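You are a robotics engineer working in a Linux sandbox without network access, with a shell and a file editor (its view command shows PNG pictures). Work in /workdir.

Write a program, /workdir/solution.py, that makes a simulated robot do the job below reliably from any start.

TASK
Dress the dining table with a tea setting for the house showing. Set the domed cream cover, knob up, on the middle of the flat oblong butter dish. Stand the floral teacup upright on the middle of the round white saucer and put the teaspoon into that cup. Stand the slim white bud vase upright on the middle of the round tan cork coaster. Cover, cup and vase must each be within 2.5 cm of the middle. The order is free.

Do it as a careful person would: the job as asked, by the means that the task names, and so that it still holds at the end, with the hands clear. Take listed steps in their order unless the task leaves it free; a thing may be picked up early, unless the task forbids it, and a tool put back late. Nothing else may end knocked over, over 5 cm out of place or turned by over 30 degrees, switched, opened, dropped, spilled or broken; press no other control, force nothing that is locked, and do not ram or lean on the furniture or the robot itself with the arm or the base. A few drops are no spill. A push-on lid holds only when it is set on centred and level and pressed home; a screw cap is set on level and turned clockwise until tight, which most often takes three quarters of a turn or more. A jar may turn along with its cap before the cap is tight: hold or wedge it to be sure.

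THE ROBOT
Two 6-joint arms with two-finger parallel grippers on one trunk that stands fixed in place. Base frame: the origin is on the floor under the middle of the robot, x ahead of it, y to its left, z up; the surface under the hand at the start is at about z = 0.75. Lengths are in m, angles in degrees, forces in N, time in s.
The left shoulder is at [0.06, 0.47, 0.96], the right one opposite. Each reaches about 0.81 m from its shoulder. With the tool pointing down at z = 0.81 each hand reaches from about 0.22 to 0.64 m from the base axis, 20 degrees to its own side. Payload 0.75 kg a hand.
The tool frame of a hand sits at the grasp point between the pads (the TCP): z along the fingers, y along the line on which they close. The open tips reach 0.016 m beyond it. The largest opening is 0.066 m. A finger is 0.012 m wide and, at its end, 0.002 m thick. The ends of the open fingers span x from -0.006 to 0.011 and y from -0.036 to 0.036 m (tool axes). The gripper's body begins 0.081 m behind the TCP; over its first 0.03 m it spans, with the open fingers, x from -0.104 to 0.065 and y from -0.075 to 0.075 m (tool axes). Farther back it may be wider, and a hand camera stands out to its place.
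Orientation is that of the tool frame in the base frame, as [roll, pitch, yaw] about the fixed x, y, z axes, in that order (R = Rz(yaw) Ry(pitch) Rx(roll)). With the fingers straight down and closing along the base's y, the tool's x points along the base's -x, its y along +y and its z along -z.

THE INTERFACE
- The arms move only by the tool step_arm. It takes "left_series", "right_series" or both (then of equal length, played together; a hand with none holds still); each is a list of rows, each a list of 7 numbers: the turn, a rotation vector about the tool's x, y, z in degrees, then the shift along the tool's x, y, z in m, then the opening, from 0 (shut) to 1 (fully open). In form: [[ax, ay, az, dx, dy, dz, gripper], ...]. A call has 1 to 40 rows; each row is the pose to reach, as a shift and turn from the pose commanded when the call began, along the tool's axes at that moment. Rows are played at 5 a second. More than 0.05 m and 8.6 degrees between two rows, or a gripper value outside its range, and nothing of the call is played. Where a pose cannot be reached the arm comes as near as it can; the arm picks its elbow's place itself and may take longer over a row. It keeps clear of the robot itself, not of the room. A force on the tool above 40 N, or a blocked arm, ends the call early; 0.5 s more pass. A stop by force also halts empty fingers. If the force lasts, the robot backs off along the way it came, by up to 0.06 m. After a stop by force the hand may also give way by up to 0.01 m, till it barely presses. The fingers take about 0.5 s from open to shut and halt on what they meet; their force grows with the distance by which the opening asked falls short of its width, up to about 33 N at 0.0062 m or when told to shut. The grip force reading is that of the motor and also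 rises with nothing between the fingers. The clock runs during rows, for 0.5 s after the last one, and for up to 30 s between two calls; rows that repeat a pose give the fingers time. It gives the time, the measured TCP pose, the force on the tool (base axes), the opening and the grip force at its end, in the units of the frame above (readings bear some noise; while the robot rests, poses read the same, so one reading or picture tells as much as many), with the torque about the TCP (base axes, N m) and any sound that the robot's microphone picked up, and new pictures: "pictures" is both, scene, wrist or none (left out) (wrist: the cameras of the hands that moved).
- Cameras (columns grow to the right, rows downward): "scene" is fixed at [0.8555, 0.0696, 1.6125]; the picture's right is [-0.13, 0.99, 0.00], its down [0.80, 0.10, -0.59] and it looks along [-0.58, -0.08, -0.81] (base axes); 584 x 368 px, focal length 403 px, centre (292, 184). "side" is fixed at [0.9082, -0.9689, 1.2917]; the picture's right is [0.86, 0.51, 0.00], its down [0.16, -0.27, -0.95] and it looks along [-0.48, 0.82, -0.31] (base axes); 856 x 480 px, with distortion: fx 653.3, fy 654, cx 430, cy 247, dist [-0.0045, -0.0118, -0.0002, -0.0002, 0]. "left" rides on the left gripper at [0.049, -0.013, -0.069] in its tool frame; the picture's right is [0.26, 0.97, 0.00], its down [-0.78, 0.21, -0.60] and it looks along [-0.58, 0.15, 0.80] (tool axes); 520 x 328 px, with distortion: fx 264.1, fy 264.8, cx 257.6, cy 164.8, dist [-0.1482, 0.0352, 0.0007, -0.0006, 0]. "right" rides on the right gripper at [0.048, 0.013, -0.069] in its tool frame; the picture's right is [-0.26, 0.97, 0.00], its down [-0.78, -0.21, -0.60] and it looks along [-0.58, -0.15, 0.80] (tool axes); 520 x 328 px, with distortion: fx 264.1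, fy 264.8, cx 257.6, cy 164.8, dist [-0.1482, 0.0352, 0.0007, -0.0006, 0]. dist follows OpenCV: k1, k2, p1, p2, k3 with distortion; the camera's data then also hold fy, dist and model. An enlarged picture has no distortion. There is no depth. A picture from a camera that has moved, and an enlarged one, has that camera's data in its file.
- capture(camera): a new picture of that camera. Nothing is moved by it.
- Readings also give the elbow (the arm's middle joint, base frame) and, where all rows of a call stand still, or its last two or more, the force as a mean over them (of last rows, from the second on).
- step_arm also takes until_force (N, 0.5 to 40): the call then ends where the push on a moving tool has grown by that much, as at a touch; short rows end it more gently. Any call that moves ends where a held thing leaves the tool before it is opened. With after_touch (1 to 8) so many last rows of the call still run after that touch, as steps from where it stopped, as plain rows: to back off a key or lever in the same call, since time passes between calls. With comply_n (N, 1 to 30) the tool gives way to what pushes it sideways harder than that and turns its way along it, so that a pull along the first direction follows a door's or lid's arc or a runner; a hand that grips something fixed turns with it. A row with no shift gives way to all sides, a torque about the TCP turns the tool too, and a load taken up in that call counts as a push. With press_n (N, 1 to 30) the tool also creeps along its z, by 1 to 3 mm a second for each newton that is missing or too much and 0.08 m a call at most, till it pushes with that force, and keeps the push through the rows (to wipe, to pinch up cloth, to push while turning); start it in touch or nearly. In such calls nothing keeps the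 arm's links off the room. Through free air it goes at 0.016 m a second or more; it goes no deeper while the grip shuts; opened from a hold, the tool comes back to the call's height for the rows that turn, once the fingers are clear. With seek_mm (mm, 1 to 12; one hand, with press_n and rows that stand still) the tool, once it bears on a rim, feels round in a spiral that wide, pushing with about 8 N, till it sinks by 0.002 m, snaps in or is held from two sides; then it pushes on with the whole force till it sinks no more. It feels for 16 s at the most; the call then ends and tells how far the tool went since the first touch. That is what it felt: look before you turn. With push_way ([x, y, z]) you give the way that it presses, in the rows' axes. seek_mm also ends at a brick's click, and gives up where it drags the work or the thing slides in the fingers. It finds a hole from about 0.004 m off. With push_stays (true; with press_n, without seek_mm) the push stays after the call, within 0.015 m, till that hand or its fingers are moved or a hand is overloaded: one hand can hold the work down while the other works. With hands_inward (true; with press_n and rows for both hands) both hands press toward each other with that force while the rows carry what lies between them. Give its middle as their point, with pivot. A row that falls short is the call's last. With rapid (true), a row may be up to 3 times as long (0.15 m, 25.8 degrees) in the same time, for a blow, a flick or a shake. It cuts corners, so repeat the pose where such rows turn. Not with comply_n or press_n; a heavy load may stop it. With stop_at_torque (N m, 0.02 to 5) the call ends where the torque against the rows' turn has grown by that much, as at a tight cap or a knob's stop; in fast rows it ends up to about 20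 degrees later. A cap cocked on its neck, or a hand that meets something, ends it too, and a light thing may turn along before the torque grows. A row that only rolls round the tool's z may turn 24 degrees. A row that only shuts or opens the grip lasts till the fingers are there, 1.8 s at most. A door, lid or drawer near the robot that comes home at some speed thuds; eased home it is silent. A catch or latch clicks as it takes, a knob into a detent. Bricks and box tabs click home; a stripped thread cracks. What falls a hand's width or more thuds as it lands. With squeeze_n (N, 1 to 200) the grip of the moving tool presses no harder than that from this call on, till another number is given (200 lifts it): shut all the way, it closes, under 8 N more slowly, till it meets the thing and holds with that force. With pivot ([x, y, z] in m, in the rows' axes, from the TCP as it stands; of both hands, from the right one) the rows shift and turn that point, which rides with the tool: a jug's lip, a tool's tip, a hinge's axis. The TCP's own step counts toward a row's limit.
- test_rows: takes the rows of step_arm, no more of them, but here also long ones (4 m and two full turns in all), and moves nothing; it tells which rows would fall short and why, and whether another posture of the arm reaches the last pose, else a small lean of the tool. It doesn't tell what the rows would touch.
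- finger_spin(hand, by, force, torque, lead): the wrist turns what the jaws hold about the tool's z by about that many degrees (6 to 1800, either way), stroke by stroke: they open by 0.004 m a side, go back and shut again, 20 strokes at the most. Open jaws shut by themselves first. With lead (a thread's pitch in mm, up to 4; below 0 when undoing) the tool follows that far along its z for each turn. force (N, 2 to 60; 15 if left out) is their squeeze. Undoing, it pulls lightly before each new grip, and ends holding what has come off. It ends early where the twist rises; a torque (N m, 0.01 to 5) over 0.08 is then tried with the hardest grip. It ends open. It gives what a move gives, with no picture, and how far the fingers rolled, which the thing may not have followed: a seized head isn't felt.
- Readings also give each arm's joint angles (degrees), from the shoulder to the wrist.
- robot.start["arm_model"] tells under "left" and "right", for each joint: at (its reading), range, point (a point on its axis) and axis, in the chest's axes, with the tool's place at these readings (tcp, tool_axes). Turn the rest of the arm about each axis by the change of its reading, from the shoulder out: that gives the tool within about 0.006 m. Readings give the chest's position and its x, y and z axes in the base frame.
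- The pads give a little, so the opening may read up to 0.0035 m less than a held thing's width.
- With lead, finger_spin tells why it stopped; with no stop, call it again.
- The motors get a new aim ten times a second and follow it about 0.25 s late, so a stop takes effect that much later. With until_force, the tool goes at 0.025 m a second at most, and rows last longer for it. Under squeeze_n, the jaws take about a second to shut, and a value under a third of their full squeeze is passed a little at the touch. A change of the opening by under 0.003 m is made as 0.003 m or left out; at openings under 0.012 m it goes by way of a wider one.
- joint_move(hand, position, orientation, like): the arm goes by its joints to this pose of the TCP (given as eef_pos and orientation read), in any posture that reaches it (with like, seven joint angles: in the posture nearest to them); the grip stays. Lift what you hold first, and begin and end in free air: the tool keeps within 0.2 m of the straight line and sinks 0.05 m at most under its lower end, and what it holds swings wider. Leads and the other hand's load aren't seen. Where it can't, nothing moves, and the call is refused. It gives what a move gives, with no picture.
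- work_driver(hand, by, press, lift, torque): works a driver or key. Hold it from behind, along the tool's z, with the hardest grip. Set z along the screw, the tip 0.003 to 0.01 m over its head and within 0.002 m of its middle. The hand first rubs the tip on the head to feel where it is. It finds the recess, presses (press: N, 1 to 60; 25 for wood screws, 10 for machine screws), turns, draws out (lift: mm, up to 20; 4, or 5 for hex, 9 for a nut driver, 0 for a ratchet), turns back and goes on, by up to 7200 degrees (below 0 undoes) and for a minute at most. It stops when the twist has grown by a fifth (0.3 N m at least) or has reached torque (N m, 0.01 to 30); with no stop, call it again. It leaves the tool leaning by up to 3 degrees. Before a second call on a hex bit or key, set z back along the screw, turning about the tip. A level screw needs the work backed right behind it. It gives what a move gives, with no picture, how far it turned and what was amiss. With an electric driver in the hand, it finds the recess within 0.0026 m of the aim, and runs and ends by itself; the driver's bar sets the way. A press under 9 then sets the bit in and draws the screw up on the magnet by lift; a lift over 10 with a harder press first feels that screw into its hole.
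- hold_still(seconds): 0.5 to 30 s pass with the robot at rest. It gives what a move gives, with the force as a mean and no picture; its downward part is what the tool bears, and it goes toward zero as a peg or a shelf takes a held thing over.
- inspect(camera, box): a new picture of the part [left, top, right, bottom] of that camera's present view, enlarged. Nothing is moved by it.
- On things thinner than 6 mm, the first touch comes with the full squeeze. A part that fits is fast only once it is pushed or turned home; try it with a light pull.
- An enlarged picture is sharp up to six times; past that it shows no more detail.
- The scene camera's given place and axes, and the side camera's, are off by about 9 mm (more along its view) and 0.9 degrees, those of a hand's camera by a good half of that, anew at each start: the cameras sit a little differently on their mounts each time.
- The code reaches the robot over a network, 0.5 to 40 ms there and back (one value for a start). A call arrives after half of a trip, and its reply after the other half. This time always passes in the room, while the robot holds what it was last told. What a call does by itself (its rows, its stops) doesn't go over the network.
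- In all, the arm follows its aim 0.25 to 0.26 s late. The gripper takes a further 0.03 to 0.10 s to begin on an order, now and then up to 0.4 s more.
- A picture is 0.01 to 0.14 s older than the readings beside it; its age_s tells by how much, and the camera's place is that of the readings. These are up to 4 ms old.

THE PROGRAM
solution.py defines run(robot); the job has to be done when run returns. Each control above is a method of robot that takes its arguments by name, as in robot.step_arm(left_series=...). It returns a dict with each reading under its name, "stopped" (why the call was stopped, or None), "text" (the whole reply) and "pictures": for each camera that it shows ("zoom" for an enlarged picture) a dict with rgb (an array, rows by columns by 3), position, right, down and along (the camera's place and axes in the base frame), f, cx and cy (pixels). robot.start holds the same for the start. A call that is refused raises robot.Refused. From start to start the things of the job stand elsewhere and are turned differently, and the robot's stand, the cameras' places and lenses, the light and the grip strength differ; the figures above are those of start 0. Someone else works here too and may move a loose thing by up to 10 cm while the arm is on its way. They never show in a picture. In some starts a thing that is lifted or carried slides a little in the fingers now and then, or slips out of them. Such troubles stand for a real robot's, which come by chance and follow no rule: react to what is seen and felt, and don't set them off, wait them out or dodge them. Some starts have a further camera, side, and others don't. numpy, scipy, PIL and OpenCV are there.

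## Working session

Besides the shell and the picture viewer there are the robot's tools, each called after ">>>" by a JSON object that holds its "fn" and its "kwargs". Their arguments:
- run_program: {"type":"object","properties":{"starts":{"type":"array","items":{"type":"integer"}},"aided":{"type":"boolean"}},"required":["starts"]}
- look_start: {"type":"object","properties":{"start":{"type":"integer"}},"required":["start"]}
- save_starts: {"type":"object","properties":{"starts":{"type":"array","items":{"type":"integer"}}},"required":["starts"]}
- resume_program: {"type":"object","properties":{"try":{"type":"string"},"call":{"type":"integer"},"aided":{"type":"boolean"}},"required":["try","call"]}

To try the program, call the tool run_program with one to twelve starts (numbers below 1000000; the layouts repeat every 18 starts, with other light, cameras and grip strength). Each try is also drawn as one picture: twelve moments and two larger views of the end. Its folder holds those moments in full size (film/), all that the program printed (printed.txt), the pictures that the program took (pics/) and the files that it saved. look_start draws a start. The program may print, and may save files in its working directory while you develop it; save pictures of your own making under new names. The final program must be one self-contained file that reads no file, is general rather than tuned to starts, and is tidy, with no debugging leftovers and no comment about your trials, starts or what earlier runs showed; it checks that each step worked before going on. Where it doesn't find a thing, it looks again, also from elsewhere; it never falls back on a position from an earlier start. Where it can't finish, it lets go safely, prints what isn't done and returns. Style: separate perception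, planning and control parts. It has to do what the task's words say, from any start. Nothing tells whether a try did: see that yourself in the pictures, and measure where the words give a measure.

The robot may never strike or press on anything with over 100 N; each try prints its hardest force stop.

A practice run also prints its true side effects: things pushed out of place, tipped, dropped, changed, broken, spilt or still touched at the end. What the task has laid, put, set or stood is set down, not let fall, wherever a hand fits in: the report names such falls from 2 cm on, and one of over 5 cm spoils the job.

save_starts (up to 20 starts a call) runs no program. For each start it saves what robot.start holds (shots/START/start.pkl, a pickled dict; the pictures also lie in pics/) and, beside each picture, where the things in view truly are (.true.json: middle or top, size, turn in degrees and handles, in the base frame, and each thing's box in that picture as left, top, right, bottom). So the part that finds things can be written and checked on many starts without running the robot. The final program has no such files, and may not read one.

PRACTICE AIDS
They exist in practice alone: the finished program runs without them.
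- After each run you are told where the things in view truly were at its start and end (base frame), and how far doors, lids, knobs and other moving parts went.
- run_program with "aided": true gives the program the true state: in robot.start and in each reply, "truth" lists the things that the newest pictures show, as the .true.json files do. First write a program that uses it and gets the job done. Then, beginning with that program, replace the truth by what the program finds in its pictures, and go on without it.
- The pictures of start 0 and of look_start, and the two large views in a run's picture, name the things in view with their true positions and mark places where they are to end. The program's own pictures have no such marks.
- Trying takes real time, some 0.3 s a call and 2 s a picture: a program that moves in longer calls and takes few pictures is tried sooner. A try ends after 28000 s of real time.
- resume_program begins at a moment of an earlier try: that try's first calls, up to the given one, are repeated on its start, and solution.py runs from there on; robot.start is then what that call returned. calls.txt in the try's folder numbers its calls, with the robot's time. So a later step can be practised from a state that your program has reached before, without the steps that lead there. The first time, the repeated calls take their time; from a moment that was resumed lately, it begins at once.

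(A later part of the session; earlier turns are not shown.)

```bash
cd /workdir && cat src/20_perception.py
```

```text
# ======================================================================================
# Perception: outlines against edges
# ======================================================================================

EDGE_NOISE = 2.0         # pixels; large, since neighbouring points of an outline err alike
SPOT = 0.12              # the side of a square of the table that is searched in one go


class Belief:
    """A pose whose twist from the prior is Gaussian. A fit changes pose and covariance.

    doubt is the prior's covariance, or its six standard deviations.
    """

    def __init__(self, pose, doubt=np.ones(6)):
        self.pose = self.prior = pose
        self.covariance = self.doubt = np.diag(doubt ** 2) if doubt.ndim == 1 else doubt
        self.weight = np.linalg.inv(self.doubt)


def camera_pose(picture):
    axes = np.c_[picture["right"], picture["down"], picture["along"]]
    return frame(picture["position"], Rotation.from_matrix(axes).as_matrix())


class View:
    """A picture without distortion, with its camera at carrier.pose @ mount.

    Its screens may stand in front of the things. Each is a solid, its pose on the carrier and a margin.
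    """

    def __init__(self, picture, carrier, mount=np.eye(4)):
        self.carrier, self.mount, self.screens = carrier, mount, []
        self.focal, self.centre = picture["f"], np.array([picture["cx"], picture["cy"]]) - 0.5
        rgb = picture["rgb"]
        valid = np.ones(rgb.shape[:2], np.uint8)
        if picture.get("dist") is not None:
            border = np.array([40, 20])
            lens = self._matrix(picture.get("fy", self.focal))
            self.centre = self.centre + border
            size = tuple(int(n) for n in np.array(rgb.shape[1::-1]) + 2 * border)
            maps = cv2.initUndistortRectifyMap(lens, np.asarray(picture["dist"], float), None,
                                               self._matrix(self.focal), size, cv2.CV_32FC1)
            valid = cv2.remap(valid, *maps, cv2.INTER_NEAREST)
            rgb = cv2.remap(rgb, *maps, cv2.INTER_CUBIC, borderMode=cv2.BORDER_REPLICATE)
        self.valid = cv2.erode(valid, np.ones((7, 7), np.uint8), borderValue=0)
        self.image = cv2.GaussianBlur(rgb.astype(np.float32), (0, 0), 0.8)
        self._directions, self._contrasts = {}, {}

    def _matrix(self, focal_y):
        return np.array([[self.focal, 0, self.centre[0]], [0, focal_y, self.centre[1]], [0, 0, 1]])

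    @property
    def pose(self):
        return self.carrier.pose @ self.mount

    def screened(self, bodies, margin):
        self.screens = self.screens + [(solid, inverse(self.carrier.pose) @ pose, margin) for solid, pose in bodies]
        return self

    def project(self, local):
        """Pixels of points that are given in the camera's frame."""
        return self.centre.astype(local.dtype) + self.focal * local[..., :2] / np.maximum(local[..., 2:], 0.005)

    def pixels(self, points):
        return self.project(carry(inverse(self.pose), points))

    def pixel_size(self, point):
        return max(carry(inverse(self.pose), point)[2], 0.05) / self.focal

    def shows(self, points, others=()):
        """For each point, whether it is in the picture and neither the robot nor other bodies hide it."""
        seen = sample(self.valid, self.pixels(points)[None], cv2.INTER_NEAREST)[0] > 0
        screens = [(solid, self.carrier.pose @ pose, margin) for solid, pose, margin in self.screens]
        eye = self.pose[:3, 3]
        for solid, pose, margin in screens + [(solid, pose, 0.002) for solid, pose in others]:
            if seen.any():
                back = inverse(pose)
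                seen[seen] = ~solid.hides(carry(back, eye), carry(back, points[seen]), margin)
        return seen

    def without(self, poses):
        """A mask of the picture without these things, their shadows and the screens."""
        mask = self.valid.copy()
        bodies = [(solid, pose, 0.012) for name in poses for solid, pose in bodies_of(name, poses[name])]
        for solid, pose, margin in bodies + [(solid, self.carrier.pose @ pose, 0) for solid, pose, _ in self.screens]:
            corners = carry(pose, solid.corners)
            if carry(inverse(self.pose), corners)[:, 2].max() > 0.01:
                points = np.vstack([corners, corners - margin * UP])
                hull = cv2.convexHull(np.clip(self.pixels(points), -9999, 9999).astype(np.int32))
                cv2.fillConvexPoly(mask, hull, 0)
                cv2.polylines(mask, [hull], True, 0, int(margin / self.pixel_size(pose[:3, 3])) + 3)
        return mask

    def directions(self, blur):
        """Per pixel: the edge's direction as a doubled angle, and the direction of growing brightness.

        Both are normalised, so that faint and strong edges count nearly alike and grain hardly at all.
        """
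        if blur not in self._directions:
            dx, dy = (cv2.Sobel(self.image, cv2.CV_32F, *order, scale=1 / 8) for order in ((1, 0), (0, 1)))
            energy = (dx * dx + dy * dy).mean(2) + 2.5 ** 2
            maps = np.dstack([(dx * dx - dy * dy).mean(2) / energy, (2 * dx * dy).mean(2) / energy,
                              dx.mean(2) / np.sqrt(energy), dy.mean(2) / np.sqrt(energy)])
            self._directions[blur] = cv2.GaussianBlur(maps * self.valid[..., None], (0, 0), blur)
        return self._directions[blur]

    def contrast(self, pixel_size):
        """Per pixel, from 0 to 1: how far its colour stands out from that of the few centimetres around it."""
        window = int(np.clip(0.003 / pixel_size, 1, 8)) * 16 + 1
        if window not in self._contrasts:
            ground = cv2.medianBlur(np.clip(self.image, 0, 255).astype(np.uint8), window).astype(np.float32)
            gap = (length(self.image - ground) / (length(ground) + 100)) ** 2
            self._contrasts[window] = cv2.GaussianBlur(gap / (gap + 0.1 ** 2) * self.valid, (0, 0), 0.7)
        return self._contrasts[window]


def sample(image, pixels, method=cv2.INTER_LINEAR):
    if not pixels.size:
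        return np.zeros(pixels.shape[:2] + image.shape[2:], image.dtype)
    return cv2.remap(image, np.clip(pixels, -9, 9999).astype(np.float32), None, method)


def depth_inside(polygon, pixels):
    """How far the pixels lie inside a convex polygon."""
    sides = np.roll(polygon, -1, 0) - polygon
    inward = np.c_[-sides[:, 1], sides[:, 0]] / (length(sides)[:, None] + 1e-12)
    return (pixels @ inward.T - np.sum(polygon * inward, 1) + 1e3 * (length(sides) < 1e-6)).min(1)


class Outline:
    """Points of a shape that make edges in a view, with their outward normals in the picture."""

    def __init__(self, shape, pose, view, count=100):
        local = inverse(view.pose) @ pose
        loops = []
        for corners in [solid.corners for solid in shape.solids] + shape.rims:
            pixels = view.project(carry(local, corners))
            order = cv2.convexHull(pixels.astype(np.float32), returnPoints=False)[:, 0]
            loops.append((corners[order], pixels[order]))
        whole = cv2.convexHull(np.vstack([polygon for _, polygon in loops]).astype(np.float32))
        self.step = max(2.0, cv2.arcLength(whole, True) / count)
        points, normals, owners = [], [], []
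        for index, (corners, polygon) in enumerate(loops):
            sides = np.roll(polygon, -1, 0) - polygon
            lengths = length(sides) + 1e-9
            ends = np.cumsum(lengths)
            along = np.arange(self.step / 2, ends[-1], self.step)
            side = np.searchsorted(ends, along)
            share = 1 - (ends[side] - along) / lengths[side]
            points.append(corners[side] + share[:, None] * (np.roll(corners, -1, 0) - corners)[side])
            normals.append(np.c_[sides[side, 1], -sides[side, 0]] / lengths[side, None])
            owners.append(np.full(len(side), index))
        self.points, self.normals, owners = np.vstack(points), np.vstack(normals), np.concatenate(owners)
        on_rim = owners >= len(shape.solids)
        self.bright = ~on_rim & (shape.tone == "white")
        beside = view.project(carry(local, self.points)) + 0.5 * self.normals
        outer = carry(local, self.points)[:, 2] > 0.02
        for index in range(len(shape.solids)):
            outer &= on_rim | (owners == index) | (depth_inside(loops[index][1], beside) < 0)
        self.total = max(1, outer.sum())
        self.keep(outer)

    def keep(self, mask):
        self.points, self.normals, self.bright = self.points[mask], self.normals[mask], self.bright[mask]
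        return self

    def agreement(self, view, pixels, blur):
        """How well each row of pixels, one row for each trial pose, runs along edges."""
        x, y = self.normals.T
        doubled, brighter = 1 - 0.5 * self.bright, -0.5 * self.bright
        wanted = np.c_[doubled * (x * x - y * y), doubled * 2 * x * y, brighter * x, brighter * y]
        found = sample(view.directions(blur), pixels)
        return found.reshape(len(pixels), -1) @ wanted.astype(np.float32).ravel()

    def nearest_edges(self, view, pixels, slack):
        """For each point, the offset along its normal to the likeliest edge, and that edge's weight."""
        offsets = around(3 * slack + 2, 0.5)
        lines = pixels[:, None] + offsets[:, None] * self.normals[:, None]
        tangents = np.c_[-self.normals[:, 1], self.normals[:, 0]][:, None]
        colours = sum(sample(view.image, lines + side * tangents) for side in (-1, 0, 1)) / 3
        fall = colours[:, :-2] - colours[:, 2:]
        strength = length(fall) / np.sqrt(3) * np.where(self.bright[:, None] & (fall.sum(2) < 0), 0.4, 1)
        before, here, after = strength[:, :-2], strength[:, 1:-1], strength[:, 2:]
        peak, offsets = (here > before) & (here >= after), offsets[2:-2]
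        best = (peak * np.sqrt(here) * np.exp(-0.5 * (offsets / (1.5 * slack)) ** 2)).argmax(1)
        before, here, after, peak = (a[np.arange(len(best)), best] for a in (before, here, after, peak))
        between = 0.25 * np.clip((before - after) / np.minimum(before - 2 * here + after, -1e-6), -1, 1)
        return offsets[best] + between, peak * here ** 2 / (here ** 2 + 16)


def upright_bodies(poses, but=None):
    """The bodies of the things that are tall enough to hide others."""
    return [body for name, pose in poses.items() if name != but and not SHAPES[name].flat
            for body in bodies_of(name, pose)]


def seen_outline(view, name, poses, count=100):
    """The part of a thing's outline that the view shows, among the other things at their poses."""
    outline = Outline(SHAPES[name], poses[name], view, count)
    return outline.keep(view.shows(carry(poses[name], outline.points), upright_bodies(poses, name)))


def leap(belief, matches, blurs):
    """Move a belief to the best of many poses drawn from it, where it is too far off to be adjusted."""
    random, pairs = np.random.default_rng(0), [pair for pair in matches() if len(pair[2].points)]
    best, start, reach = np.zeros((1, 6)), belief.pose, 1.4
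    for blur in blurs:
        twists = best[random.integers(len(best), size=2500)]
        twists[50:] += reach * random.standard_normal((len(twists) - 50, 6)) @ np.linalg.cholesky(belief.doubt).T
        poses = np.tile(start, (len(twists), 1, 1))
        poses[:, :3, :3] = Rotation.from_rotvec(twists[:, 3:]).as_matrix() @ start[:3, :3]
        poses[:, :3, 3] += twists[:, :3]
        scores = -0.2 * np.sum(twists @ belief.weight * twists, 1)
        for view, owner, outline in pairs:
            if owner is belief:
                local = inverse(view.pose) @ poses
            else:
                local = inverse(view.mount) @ np.linalg.inv(poses) @ owner.pose
            local = local.astype(np.float32)
            points = outline.points.astype(np.float32) @ local[:, :3, :3].swapaxes(1, 2) + local[:, None, :3, 3]
            scores += outline.agreement(view, view.project(points), blur)
        best, reach = twists[np.argsort(-scores)[:60]], 0.3 * reach
    belief.pose = nudged(start, best[0])


def adjust(free, matches, slacks):
    """Move the free beliefs till outlines lie on edges.

    matches() lists (view, belief, outline). slacks are the pixel errors expected, one for each round.
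    """
    size = 6 * len(free)
    slots = {belief: np.arange(6) + 6 * index for index, belief in enumerate(free)}
    unused = np.arange(6) + size
    for slack in slacks:
        normal, pull = np.zeros((size + 6, size + 6)), np.zeros(size + 6)
        for belief, slot in slots.items():
            normal[np.ix_(slot, slot)] += belief.weight
            pull[slot] -= belief.weight @ difference(belief.pose, belief.prior)
        for view, belief, outline in matches():
            if len(outline.points) < 4:
                continue
            points = carry(belief.pose, outline.points)
            local = carry(inverse(view.pose), points)
            offsets, weights = outline.nearest_edges(view, view.project(local), slack)
            weights = weights / (1 + (offsets / slack) ** 2) ** 1.5 / EDGE_NOISE ** 2
            slope = np.c_[outline.normals, -np.sum(outline.normals * local[:, :2], 1) / local[:, 2]]
            slope = (slope * view.focal / local[:, 2:]) @ view.pose[:3, :3].T
            jacobian = np.c_[slope, np.cross(points - belief.pose[:3, 3], slope),
                             -slope, -np.cross(points - view.carrier.pose[:3, 3], slope)]
            slot = np.r_[slots.get(belief, unused), slots.get(view.carrier, unused)]
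            normal[np.ix_(slot, slot)] += jacobian.T @ (jacobian * weights[:, None])
            pull[slot] += jacobian.T @ (weights * offsets)
        covariance = np.linalg.inv(normal[:size, :size])
        step = covariance @ pull[:size]
        for belief, slot in slots.items():
            belief.pose = nudged(belief.pose, step[slot])
            belief.covariance = covariance[np.ix_(slot, slot)]


def matcher(views, beliefs, others):
    """The matches of the things that have beliefs; the other things only hide them."""
    def matches():
        poses = {**others, **{name: belief.pose for name, belief in beliefs.items()}}
        return [(view, belief, seen_outline(view, name, poses)) for view in views for name, belief in beliefs.items()]
    return matches


def true_mount(picture, mount, opening):
    """Where a hand camera truly sits, from the fingers in its picture."""
    belief = Belief(mount, spread(0.005, 0.25))
    view, tips = View(picture, belief), [Belief(pose) for pose in finger_poses(opening)]

    def matches():
        outlines = [Outline(FINGER_TIP, tip.pose, view) for tip in tips]
        return [(view, tip, outline.keep(outline.points[:, 2] > -0.028)) for tip, outline in zip(tips, outlines)]
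    leap(belief, matches, (2.5, 1.5, 1, 1))
    adjust([belief], matches, (3, 3, 2, 2, 1.5, 1.5, 1))
    return belief.pose


def evidence(view, name, poses):
    """The share of a thing's outline that the view shows, and the share of that which lies on edges."""
    outline = seen_outline(view, name, poses)
    if len(outline.points) < 8:
        return 0.0, 0.0
    pixels = view.pixels(carry(poses[name], outline.points))
    slack = np.clip(0.0008 / view.pixel_size(poses[name][:3, 3]), 0.7, 3.0)
    lines = pixels[:, None] + np.linspace(-slack, slack, 5)[:, None] * outline.normals[:, None]
    x, y = outline.normals.T[:, :, None]
    found = sample(view.directions(0.5), lines)
    along = (found[..., 0] * (x * x - y * y) + found[..., 1] * 2 * x * y).max(1)
    offsets, weights = outline.nearest_edges(view, pixels, 2.0 * slack)
    on_edge = np.clip(along / 0.6, 0, 1) * np.where(weights > 0, np.exp(-0.5 * (offsets / (2 * slack)) ** 2), 0)
    return len(outline.points) / outline.total, float(on_edge.mean())


def support(views, name, poses):
    """The same over several views: the sum of the shares shown, and the mean share on edges."""
    shown, on_edges = np.transpose([evidence(view, name, poses) for view in views])
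    return shown.sum(), shown @ on_edges / max(shown.sum(), 1e-6)


def tone_fits(view, name, poses):
    """Whether the colour within the outline suits the thing: only the coaster is tan."""
    shape = SHAPES[name]
    points = carry(poses[name], 0.8 * shape.skin + 0.2 * shape.skin.mean(0))
    points = points[view.shows(points, upright_bodies(poses, name))]
    if shape.tone == "dark or shiny" or len(points) < 20:
        return True
    red, _, blue = np.median(sample(view.image, view.pixels(points)[None])[0], 0)
    return ((red - blue) / (red + 10) > 0.155) == (shape.tone == "tan")


def spoon_score(view, contrast, pose, moves):
    """For each move of the spoon, how much its bowl and its stem stand out, against what lies around them."""
    def mean(xs, ys, z):
        local = carry(inverse(view.pose) @ pose, grid(xs, ys, [z]) / 1000).astype(np.float32)
        return sample(contrast, view.project(local + moves)).mean(1)
    bowl = mean((32, 42, 52, 62), (-7, 0, 7), 8) - mean((35, 47, 60), (-25, 25), 4)
    stem = (mean((-66, -56, -46, -36), [0], 2) + mean((-25, -12, 0, 12), [0], 8)) / 2
    stem -= mean((-60, -35, -10, 10), (-15, 15), 2)
    beyond = mean((-105, -95, -85, 85, 95, 105), (-3, 3), 2)
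    return bowl + stem - 0.5 * abs(bowl - stem) - beyond


def search(view, name, rest, spots, others, keep=4):
    """The best poses for a thing that lies as rest says, at any yaw near any of the spots."""
    shape = SHAPES[name]
    period = shape.period if tilt_of(rest) < 1 else 360
    yaws = np.arange(0, period, 30 if name == "cup" else 8) if period else [0]
    screens, to_camera, trials = upright_bodies(others), inverse(view.pose), []
    unclaimed = view.without(others if name == "spoon" else {})
    for x, y in spots:
        size = view.pixel_size((x, y, TABLE_Z))
        blur = 1.5 if size > 0.0012 else 3.0
        step = max(0.003, 1.5 * blur * size)
        shifts = grid(around(SPOT / 2, step), around(SPOT / 2, step), [0])
        shifts = shifts[view.shows(shifts + (x, y, TABLE_Z + shape.height / 2), screens) | shape.flat]
        if not view.shows(shifts + (x, y, TABLE_Z + shape.height / 2)).any():
            continue
        moves = (shifts @ to_camera[:3, :3].T).astype(np.float32)[:, None]
        contrast = view.contrast(size) * unclaimed if name == "spoon" else None
        for yaw in yaws:
            pose = standing(x, y, yaw) @ rest
            outline = Outline(shape, pose, view, 50)
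            if len(outline.points):
                local = carry(to_camera @ pose, outline.points).astype(np.float32)
                scores = outline.agreement(view, view.project(local + moves), blur) / outline.total
                if name == "spoon":
                    scores = scores + spoon_score(view, contrast, pose, moves)
                trials.append((scores.max(), shifted(pose, shifts[scores.argmax()])))
    best = []
    for _, pose in sorted(trials, key=lambda trial: -trial[0]):
        if len(best) < keep and all(length(pose[:3, 3] - other[:3, 3]) > 0.025 or
                                    abs(wrapped(yaw_of(pose) - yaw_of(other), period or 1)) > 25 for other in best):
            best.append(pose)
    return best
```

```bash
cd /workdir && cat src/25_scene.py src/30_kinematics.py
```

```text
# ======================================================================================
# Perception: the scene
# ======================================================================================

SURE, LIKELY = 0.72, 0.6                   # shares of an outline that lie on edges
WHOLE_TABLE = grid(np.arange(0.26, 0.8, SPOT), np.arange(-0.48, 0.55, SPOT))
IN_GRIP = spread((0.004, 0.002, 0.004), (5, 7, 4))     # how far a held thing may have slid, in tool axes


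def spots_near(pose):
    return pose[:2, 3] + grid((-SPOT / 2, SPOT / 2), (-SPOT / 2, SPOT / 2))


def apart(pose, other):
    return length(pose[:2, 3] - other[:2, 3])


def grounded(name, pose, poses):
    """The pose with its lowest point on the table, or on the flat thing that it stands in."""
    floors = [FLOORS[base] for base in FLOORS if base in poses and name not in FLOORS
              and apart(pose, poses[base]) < SHAPES[base].inner]
    return shifted(pose, (TABLE_Z + max(floors, default=0) - lowest(name, pose)) * UP)


def resting_belief(name, pose, poses, shift, yaw):
    """A thing on the bare table is level; one that touches a flat thing, or is not upright, need not be."""
    propped = name not in FLOORS and any(
        base in poses and apart(pose, poses[base]) < SHAPES[base].radius + SHAPES[name].inner for base in FLOORS)
    if name == "spoon" and in_cup(pose, poses):
        return Belief(pose, spread(0.004, 5))
    height, tilt = (0.001, 1.5) if propped or tilt_of(pose) > 1 else (1e-4, 0.01)
    return Belief(pose, spread((shift, shift, height), (tilt, tilt, yaw)))


def held_belief(tool, grip, doubt):
    """A held thing slides and turns about the fingers."""
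    pose, axes = tool @ grip, tool[:3, :3]
    lever = np.cross(axes.T, pose[:3, 3] - tool[:3, 3]).T
    to_twist = np.block([[axes, lever], [np.zeros((3, 3)), axes]])
    return Belief(pose, to_twist @ np.diag(doubt ** 2) @ to_twist.T)


def in_cup(spoon, poses):
    """Whether the spoon's bowl is down in the cup."""
    if "cup" not in poses:
        return False
    x, y, z = carry(inverse(poses["cup"]) @ spoon, SPOON_BOWL)
    return np.hypot(x, y) < 0.035 and z < 0.05 and spoon[2, 0] < -0.3


def overlaps(name, pose, others):
    """Whether the thing would stand where another of its kind, flat or tall, does."""
    return any(SHAPES[other].flat == SHAPES[name].flat and "spoon" not in (name, other) and
               apart(pose, others[other]) < 0.9 * (SHAPES[name].inner + SHAPES[other].inner) for other in others)


class Scene:
    """Where the things rest, and what the cameras make of it."""

    def __init__(self, robot, hands):
        self.robot, self.hands, self.poses = robot, hands, {}
        self.lenses = {name: picture for name, picture in robot.start["pictures"].items() if name not in HANDS}
        self.fixed = {name: Belief(camera_pose(picture), spread(0.012, 1.0)) for name, picture in self.lenses.items()}
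        self.table_points = np.zeros((0, 2))
        self.last_seen = {}

    # ---- pictures

    def view(self, camera, point=None, radius=0.13):
        """A new view; that of a fixed camera may be enlarged around a point."""
        if camera in self.hands:
            hand = self.hands[camera]
            view = View(self.robot.capture(camera=camera)["pictures"][camera], hand.belief(), hand.mount)
            view.screened(fingers(hand.pose, hand.width), 0.001)
        else:
            view = View(self._picture(camera, point, radius), self.fixed[camera])
        view.camera = camera
        return view.screened([body for side, hand in self.hands.items() if side != camera
                              for body in hand.bodies()], 0.004)

    def _picture(self, camera, point, radius):
        lens = self.lenses[camera]
        if point is not None:
            local, size = carry(inverse(self.fixed[camera].pose), point), np.array(lens["rgb"].shape[1::-1])
            middle = (lens["cx"], lens["cy"]) + lens["f"] * local[:2] / local[2]
            half = size / size[1] * min(lens["f"] * radius / abs(local[2]), size[1] / 2 - 1)
            middle = np.clip(middle, half, size - half)
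            box = [int(round(edge)) for edge in np.r_[middle - half, middle + half]]
            return self.robot.inspect(camera=camera, box=box)["pictures"]["zoom"]
        return self.robot.capture(camera=camera)["pictures"][camera]

    def everything(self):
        """The poses of the resting and of the held things."""
        return {**self.poses, **{hand.held: hand.pose @ hand.grip for hand in self.hands.values() if hand.held}}

    # ---- fitting

    def align(self, view):
        """Bring a camera's belief near the truth, by the resting things."""
        view.carrier.pose = view.carrier.prior
        beliefs = {name: Belief(pose) for name, pose in self.poses.items()}
        matches = matcher([view], beliefs, self.everything())
        if beliefs and np.trace(view.carrier.doubt) > 0.005 ** 2:
            leap(view.carrier, matches, (6, 4, 2.5, 1.5))
            adjust([view.carrier], matches, (3, 2, 2))

    def register(self, views, shift=0.003, grip_doubt=IN_GRIP):
        """Fit the cameras and all known things to the views together; gives the poses of the things."""
        beliefs = {name: resting_belief(name, pose, self.poses, shift, 3) for name, pose in self.poses.items()}
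        for view in views:
            hand = self.hands.get(view.camera)
            if hand and hand.held:
                beliefs[hand.held] = held = held_belief(view.carrier.pose, hand.grip, grip_doubt)
                leap(held, matcher([view], {hand.held: held}, self.poses), (6, 4, 2.5, 1.5))
        carriers = list(dict.fromkeys(view.carrier for view in views))
        adjust(carriers + list(beliefs.values()), matcher(views, beliefs, self.everything()), (3, 3, 2, 2, 1.5, 1.5))
        return {**self.everything(), **{name: belief.pose for name, belief in beliefs.items()}}

    def commit(self, views, poses):
        """Keep what a fit has found."""
        self.poses = {name: poses[name] for name in self.poses}
        self.last_seen.update(self.poses)
        for camera, view in {view.camera: view for view in views}.items():
            if camera in self.fixed:
                self.fixed[camera] = Belief(view.carrier.pose, view.carrier.covariance + np.diag(spread(5e-4, 0.05) ** 2))
                continue
            hand = self.hands[camera]
            hand.learn(view.carrier)
            if hand.held:
                hand.grip = inverse(hand.pose) @ poses[hand.held]

    # ---- finding

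    def refined(self, views, name, pose):
        """The pose near this one that fits the views best, and its support."""
        others = {other: at for other, at in self.everything().items() if other != name}
        for slacks in ((3, 2), (2, 1.5, 1.5)):
            pose = pose if name == "spoon" and in_cup(pose, others) else grounded(name, pose, others)
            belief = resting_belief(name, pose, others, 0.01, 15)
            adjust([belief], matcher(views, {name: belief}, others), slacks)
            pose = belief.pose
        poses = {**others, name: pose}
        shown, on_edges = support(views, name, poses)
        possible = shown > 0.3 and not overlaps(name, pose, others) and tone_fits(views[0], name, poses)
        return pose, on_edges * possible

    def find(self, views, name, spots, rests=None, judges=()):
        """The likeliest pose of a thing near the spots in the views, and its support in them and the judges."""
        others = {other: at for other, at in self.everything().items() if other != name}
        trials = [pose for view in views for rest in rests or RESTS[name][:1]
                  for pose in search(view, name, rest, spots, others)]
        views = [*views, *judges]
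        found = sorted((self.refined(views, name, pose) for pose in trials), key=lambda pair: -pair[1])
        if name == "spoon":
            found = self._from_close(views, name, [pose for pose, on_edges in found if on_edges > 0.5])
        return found[0] if found else (None, 0.0)

    def _from_close(self, views, name, poses):
        """Judge the first few distinct poses again with an enlarged picture of each."""
        found = []
        for pose in poses:
            if len(found) < 4 and all(apart(pose, other) > 0.01 for other, _ in found):
                found.append(self.refined(views + [self.view("scene", pose[:3, 3], 0.09)], name, pose))
                if found[-1][1] > SURE:
                    break
        return sorted(found, key=lambda pair: -pair[1])

    def follow(self, views, names, poses):
        """Search again for things that the views don't show where they were; tells whether that changed any."""
        changed = False
        for name in [name for name in SHAPES if name in names and name in self.poses]:
            shown, on_edges = support(views, name, poses)
            if shown > 0.35 and on_edges < SURE and not (name == "spoon" and in_cup(poses[name], poses)):
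                pose, better = self.find(views, name, spots_near(self.poses[name]))
                if better > max(LIKELY, on_edges + 0.05):
                    self.poses[name], changed = pose, True
                elif on_edges < 0.4:
                    del self.poses[name]
                    changed = True
        return changed

    def update(self, views, names):
        """Fit everything to the views, and follow the named things if they were moved."""
        for view in views:
            self.align(view)
        poses = self.register(views)
        if self.follow(views, names, poses):
            for view in views:
                self.align(view)
            poses = self.register(views)
        return poses

    def look(self, hand, subject, point=None):
        """Look with a hand's camera and the scene camera; tells whether the subject is where it is believed."""
        views = [self.view("scene", point), self.view(hand.side)]
        poses = self.update(views, [name for name in SHAPES if name != "spoon" or name == subject])
        if hand.held and evidence(views[1], subject, poses)[1] < SURE:
            slid = self.register(views, grip_doubt=3 * IN_GRIP)
            poses = slid if support(views, subject, slid)[1] > support(views, subject, poses)[1] else self.register(views)
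        self.commit(views, poses)
        if subject not in poses:
            return False
        shown, on_edges = support(views, subject, poses)
        return shown > 0.1 and on_edges > 0.5

    def survey(self):
        """With the hands out of the way, check every thing and search for those that are missing."""
        views = []
        for camera in ("scene", "left", "right", "side"):
            if camera == "side" and (camera not in self.fixed or len(self.everything()) == len(SHAPES)):
                continue
            views.append(self.view(camera))
            self.align(views[-1])
            if self.poses:
                self.poses = self.register(views, 0.02)
            if camera == "right":
                self.follow(views, SHAPES, self.poses)
            for name in SHAPES:
                if name not in self.everything() and (name != "spoon" or camera in ("right", "side")):
                    self.recover(views, name)
        self.face_cup(views)
        self.commit(views, self.register(views, 0.02))
        footprints = [carry(pose, 0.8 * SHAPES[name].corners)[:, :2] for name, pose in self.poses.items()]
        self.table_points = np.vstack([self.table_points] + footprints)

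    def face_cup(self, views):
        """The cup's turn shows only in its handle, so try them all."""
        if "cup" in self.poses:
            trials = [self.poses["cup"] @ frame(rotation=turn("z", yaw)) for yaw in range(0, 360, 10)]
            self.poses["cup"] = max(trials, key=lambda pose: support(views, "cup", {**self.poses, "cup": pose})[1])

    def recover(self, views, name):
        """Search for a missing thing: near where it was, then anywhere, then in enlarged pictures."""
        def searches():
            if name in self.last_seen:
                yield self.find(views, name, spots_near(self.last_seen[name]), RESTS[name])
            yield self.find(views, name, WHOLE_TABLE)
            if len(views) == 3:
                for x, y in grid((0.33, 0.57), (-0.12, 0.12, -0.36, 0.36)):
                    tile = self.view("scene", (x, y, TABLE_Z), 0.17)
                    yield self.find([tile], name, spots_near(standing(x, y)), RESTS[name], views)
        best = (None, 0.0)
        for found in searches():
            best = max(best, found, key=lambda pair: pair[1])
            if best[1] > SURE:
                break
        if best[1] > LIKELY:
            self.poses[name] = best[0]
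# ======================================================================================
# Kinematics
# ======================================================================================

TOOL_IN_LINK = np.array([[0, 0, 1], [0, 1, 0], [-1, 0, 0]], float)
JOINT_LOW = np.radians([-150, 9, 8, -165, 12, -168])
JOINT_HIGH = np.radians([150, 150, 150, 165, 120, 168])


def about(axis, angles):
    """Rotation matrices about one axis (0, 1 or 2) for an array of angles in radians."""
    first, second = (axis + 1) % 3, (axis + 2) % 3
    matrices = np.zeros(np.shape(angles) + (3, 3))
    matrices[..., axis, axis] = 1
    matrices[..., first, first] = matrices[..., second, second] = np.cos(angles)
    matrices[..., second, first], matrices[..., first, second] = np.sin(angles), -np.sin(angles)
    return matrices


class Arm:
    """Joints, in radians: heading, elevation, elbow bend, forearm roll, wrist pitch, tool roll."""

    def __init__(self, start, side):
        model = start["arm_model"][side]
        shoulder, elbow, wrist = (np.array(model["point"][joint]) for joint in (1, 3, 5))
        self.shoulder = np.array(start["chest position"]) + shoulder @ np.array(start["chest axes"])
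        self.upper, self.fore, self.hand = length([elbow - shoulder, wrist - elbow, model["tcp"] - wrist])

    def links(self, joints):
        """The poses of upper arm, forearm and tool."""
        heading, elevation, bend, roll, pitch, twist = joints
        upper = frame(self.shoulder, about(2, heading) @ about(1, -elevation))
        fore = upper @ frame((self.upper, 0, 0), about(1, bend))
        wrist = fore @ frame((self.fore, 0, 0), about(0, roll) @ about(1, pitch) @ about(0, twist))
        return upper, fore, wrist @ frame((self.hand, 0, 0), TOOL_IN_LINK)

    def tool(self, joints):
        return self.links(joints)[2]

    def wrist_offset(self, tools):
        return tools[..., :3, 3] - self.hand * tools[..., :3, 2] - self.shoulder

    def spare_reach(self, tools):
        return self.upper + self.fore - length(self.wrist_offset(tools))

    def joints(self, tools):
        """The joints, elbow up, for one tool pose or an array of them."""
        x, y, z = np.moveaxis(self.wrist_offset(tools), -1, 0)
        cosine = (x * x + y * y + z * z - self.upper ** 2 - self.fore ** 2) / (2 * self.upper * self.fore)
        heading, bend = np.arctan2(y, x), np.arccos(np.clip(cosine, -1, 1))
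        elevation = np.arctan2(z, np.hypot(x, y)) + np.arctan2(self.fore * np.sin(bend),
                                                               self.upper + self.fore * np.cos(bend))
        wrist = about(1, elevation - bend) @ about(2, -heading) @ tools[..., :3, :3] @ TOOL_IN_LINK.T
        return np.stack([heading, elevation, bend, np.arctan2(wrist[..., 1, 0], -wrist[..., 2, 0]),
                         np.arccos(np.clip(wrist[..., 0, 0], -1, 1)),
                         np.arctan2(wrist[..., 0, 1], wrist[..., 0, 2])], -1)
```

```bash
cd /workdir && cat src/35_planning.py
```

```text
# ======================================================================================
# Planning
# ======================================================================================

OPENINGS = {"cover": 0.052, "vase": 0.064, "cup": 0.036, "spoon": 0.032}    # of the fingers on the way in and out
CARRY_HEIGHTS = (0.04, 0.10, 0.18)     # of a thing's lowest point over the table; the lowest free one is taken
HOVER_Z = TABLE_Z + 0.185              # a hand whose lowest point is here passes over everything
SPOON_SLOPE = 45                       # degrees from level, as it leans in the cup
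NEAR = 0.055                           # the length of the last, straight part of the way to a grasp


def tool_at(point, depth, azimuth, tilt, roll=0):
    """A tool that leans from the vertical and has the point between its pads, at the depth along its z."""
    rotation = turn("yxz", (180 - tilt, roll, azimuth))
    return frame(point - rotation @ (PAD_X, 0, depth), rotation)


def rim_grasp(bearing, side, tilt):
    """One finger in the cup and one outside, leaning so that the inner one lies along the wall."""
    return tool_at(turn("z", bearing) @ (0.0412, 0, 0.046), 0.014, bearing + 90 * side, tilt, 10 * side)


# Tool poses in the frame of each thing.
GRASPS = {
    "cover": np.array([tool_at((0, 0, 0.067), 0.005, azimuth, tilt)
                       for azimuth in range(0, 360, 15) for tilt in (0, 15, 30, 40, 50)]),
    "vase": np.array([tool_at((0, 0, 0.126), 0.005, azimuth, tilt)
                      for azimuth in range(0, 360, 15) for tilt in (0, 15, 30, 45, 60)]),
    "cup": np.array([rim_grasp(bearing, side, tilt)
                     for bearing in range(60, 301, 15) for side in (1, -1) for tilt in (-15, 0, 15, 30)]),
    "spoon": np.array([tool_at((-0.030, 0, 0.005 * np.sin(np.radians(abs(tilt)))), TIP_Z, azimuth, tilt)
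                       for azimuth in (0, 180) for tilt in range(-30, 41, 10)]),
}


def spoon_in_cup(azimuth):
    """The spoon in the cup's frame, its bowl on the floor and its stem just over the rim."""
    rotation = turn("yz", (SPOON_SLOPE, azimuth))
    return frame(turn("z", azimuth) @ (0.017, 0, 0.011) - rotation @ SPOON_TIP, rotation)


def seats(name, poses):
    """The poses in which a thing is where the task wants it."""
    base = poses[BASES[name]]
    if name == "spoon":
        return np.array([base @ spoon_in_cup(azimuth) for azimuth in range(0, 360, 15)])
    yaws = yaw_of(base) + np.arange(0, 360, SHAPES[name].period if name == "cover" else 15)
    return np.array([standing(*base[:2, 3], yaw, TABLE_Z + FLOORS[BASES[name]]) for yaw in yaws])


def backed_off(tool, distance):
    """The tool drawn back, halfway between its own axis and straight up."""
    way = UP - tool[:3, 2]
    return shifted(tool, distance * way / length(way))


def within_reach(hand, tool):
    """The pose, drawn toward the shoulder at its height if it is too far for the arm."""
    for _ in range(12):
        if hand.joints_for(tool)[0][2] > np.radians(24) and hand.arm.spare_reach(tool) > 0:
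            break
        inward = -hand.arm.wrist_offset(tool) * (1, 1, 0)
        tool = shifted(tool, 0.008 * inward / length(inward))
    return tool


def bottom(bodies):
    return min(carry(pose, solid.corners)[:, 2].min() for solid, pose in bodies)


def hover_over(hand, tool):
    """A pose over everything, from which the hand's camera has the grasp in view."""
    near = backed_off(tool, NEAR)
    rise = max(0.0, HOVER_Z - bottom(gripper(near, FULL_OPENING)))
    way = -tool[:3, 2] * (1, 1, 0) + max(-tool[2, 2], 0.7) * UP
    return within_reach(hand, shifted(near, rise * way / way[2]))


def raised(hand, tool, name, grip, height):
    return within_reach(hand, shifted(tool, (TABLE_Z + height - lowest(name, tool @ grip)) * UP))


def strain(hand, tools, reserve):
    """How awkward the tool poses are; infinite where the arm has less than the reserve, in degrees, left."""
    joints, within = hand.joints_for(tools)
    _, elevation, bend, roll, pitch, twist = np.moveaxis(np.degrees(joints), -1, 0)
    tilt = np.degrees(np.arccos(np.clip(-tools[..., 2, 2], -1, 1)))
    cost = (tilt / 35) ** 2 + (np.maximum(42 - bend, 0) / 14) ** 2 + (np.maximum(35 - pitch, 0) / 12) ** 2
    cost += (roll / 100) ** 2 + (twist / 150) ** 4
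    spare = (joints > JOINT_LOW + np.radians(reserve) * np.array([1, 0.4, 2, 1, 1, 1])).all(-1)
    return np.where(within & spare & (joints < JOINT_HIGH - np.radians(reserve)).all(-1), cost, np.inf)


class Room:
    """The things that a hand and its load must keep clear of."""

    def __init__(self, poses, without=()):
        self.points = np.vstack([np.zeros((0, 3))] + [carry(pose, SHAPES[name].skin)
                                                      for name, pose in poses.items() if name not in without])

    def clears(self, bodies, margin):
        return all(solid.gap(carry(inverse(pose), self.points), margin) >= margin for solid, pose in bodies)


class Planner:
    """Plans among the things as they rest now."""

    def __init__(self, scene):
        self.hands, self.poses, self.table_points = scene.hands, scene.poses, scene.table_points

    def hand_fits(self, hand, name, poses, tool, margin):
        """Whether the open hand can come to and go from a grasp, with the things at these poses."""
        others, itself = Room(poses, [name]), Room({name: poses[name]})
        near = backed_off(tool, NEAR)
        tools = [tool, backed_off(tool, NEAR / 2), near] + line(near, hover_over(hand, tool))[1::2]
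        joints, within = hand.joints_for(tools)
        if not within.all() or abs(np.diff(joints, axis=0)).max() > 0.6:
            return False
        for step, at in zip(tools, joints):
            body = [(solid, step) for solid in HAND_BODY + [HAND_CAMERA]] + [(ARM_LINK, hand.arm.links(at)[1])]
            tips = fingers(step, OPENINGS[name])
            if bottom(body) < TABLE_Z + 0.02 or bottom(tips) < TABLE_Z - 0.002:
                return False
            if not (others.clears(body, margin) and itself.clears(body, 0.007) and others.clears(tips, 0.3 * margin)):
                return False
        return True

    def carry_path(self, hand, name, grip, start, end, margin):
        """Tool poses that carry a thing from start to a place over end, low and round what is in the way."""
        room, lean = Room(self.poses, [name]), np.zeros(3)
        lean[:2] = np.cross(UP, end[:3, 3] - start[:3, 3])[:2] / max(apart(start, end), 1e-6)
        into_cup = name == "spoon" and in_cup(end @ grip, self.poses)
        for height, bow, turns in itertools.product(CARRY_HEIGHTS, (0, 0.06, -0.06, 0.12, -0.12), (0, 1, -1)):
            first = raised(hand, start, name, grip, height)
            last = raised(hand, end, name, grip, max(height, 0.095) if into_cup else height)
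            across = line(first, last, turns)
            across = [shifted(tool, bow * lean * np.sin(np.pi * (index + 1) / len(across)))
                      for index, tool in enumerate(across)]
            down = [] if into_cup else line(last, raised(hand, end, name, grip, CARRY_HEIGHTS[0]))
            path = line(start, first) + across + down
            joints, within = hand.joints_for(path)
            if not within.all() or abs(np.diff(joints, axis=0)).max() > 0.6:
                continue
            if all(room.clears(gripper(tool, 0.03) + bodies_of(name, tool @ grip),
                               min(margin, 0.004 + 0.15 * apart(tool, start), 0.004 + 0.15 * apart(tool, end)))
                   for tool in path[::-1] if lowest(name, tool @ grip) > TABLE_Z + 0.03):
                return path
        return None

    def transfer(self, name, start, goals, grasps, reserve=8):
        """The easiest way to take a thing from start to one of the goals: hand, grasp, goal and path.

        grasps maps each hand to the grasps that it may use. start is None for a thing that is held.
        """
        options = []
        for hand, choice in grasps.items():
            costs = strain(hand, goals[:, None] @ choice, reserve)
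            if start is not None:
                costs = costs + strain(hand, start @ choice, reserve)
            facing = (hand.pose if start is None else start @ choice)[..., :3, 1]
            costs = costs + 0.2 * (1 - np.sum((goals[:, None] @ choice)[..., :3, 1] * facing, -1))
            options += [(costs[goal, grasp], hand, grasp, goal) for goal, grasp in np.argwhere(np.isfinite(costs))]
        options.sort(key=lambda option: option[0])
        for margin in (0.025, 0.012):
            takes, paths_tried = {}, 0
            for _, hand, index, goal in [option for option in options if option[0] < options[0][0] + 0.05 / margin]:
                grasp, goal = grasps[hand][index], goals[goal]
                if (hand, index) not in takes:
                    takes[hand, index] = start is None or self.hand_fits(
                        hand, name, {**self.poses, name: start}, start @ grasp, margin)
                if takes[hand, index] and self.hand_fits(hand, name, {**self.poses, name: goal}, goal @ grasp, margin):
                    tool = hand.pose if start is None else start @ grasp
                    path = self.carry_path(hand, name, inverse(grasp), tool, goal @ grasp, margin)
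                    if path:
                        return hand, grasp, goal, path
                    paths_tried += 1
                    if paths_tried > 5:
                        break
        return None

    def stopovers(self, name, start, grasps):
        """Free places on the table from which a hand can take the thing to its seat, the best first."""
        hull, room = ConvexHull(self.table_points), Room(self.poses, [name])
        shape, reach = SHAPES[name], 0.6 * SHAPES[name].radius
        spots = grid(np.arange(0.2, 0.8, 0.025), np.arange(-0.5, 0.5, 0.025))
        spots = spots[(spots @ hull.equations[:, :2].T + hull.equations[:, 2]).max(1) < -reach]
        places = np.array([standing(x, y, yaw) for x, y in spots for yaw in np.arange(0, shape.period or 1, 30)])
        there, onward = np.full((2, len(places)), np.inf)
        for hand in self.hands.values():
            at_seat = strain(hand, seats(name, self.poses)[:, None] @ GRASPS[name], 8).min(0)
            useful = np.isfinite(at_seat)
            costs = strain(hand, places[:, None] @ GRASPS[name][useful], 8) + at_seat[useful]
            onward = np.minimum(onward, costs.min(1, initial=np.inf))
        for hand, choice in grasps.items():
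            at_start = np.zeros(len(choice)) if start is None else strain(hand, start @ choice, 8)
            useful = np.isfinite(at_start)
            costs = strain(hand, places[:, None] @ choice[useful], 8) + at_start[useful]
            there = np.minimum(there, costs.min(1, initial=np.inf))
        order = [index for index in np.argsort(there + onward) if np.isfinite(there[index] + onward[index])]
        for margin in (0.025, 0.012):
            free = (places[index] for index in order if self.has_room(name, places[index], room, margin))
            for place in itertools.islice(free, 12):
                if self.transfer(name, place, seats(name, self.poses), self.all_grasps(name)):
                    yield place

    @staticmethod
    def has_room(name, place, room, margin):
        """Whether the thing, with all that is under and over it, is clear of the others."""
        footprint = ConvexHull(carry(place, SHAPES[name].corners)[:, :2]).equations
        return (room.points[:, :2] @ footprint[:, :2].T + footprint[:, 2]).max(1).min(initial=1) > margin

    def all_grasps(self, name):
        return {hand: GRASPS[name] for hand in self.hands.values()}

    def plan(self, name, start, grasps, reserve=8):
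        """A transfer to the thing's seat, or else to a stopover."""
        if BASES[name] not in self.poses:
            return None
        direct = self.transfer(name, start, seats(name, self.poses), grasps, reserve)
        if direct:
            return direct
        for place in self.stopovers(name, start, grasps):
            leg = self.transfer(name, start, place[None], grasps, reserve)
            if leg:
                return leg
        return None
```

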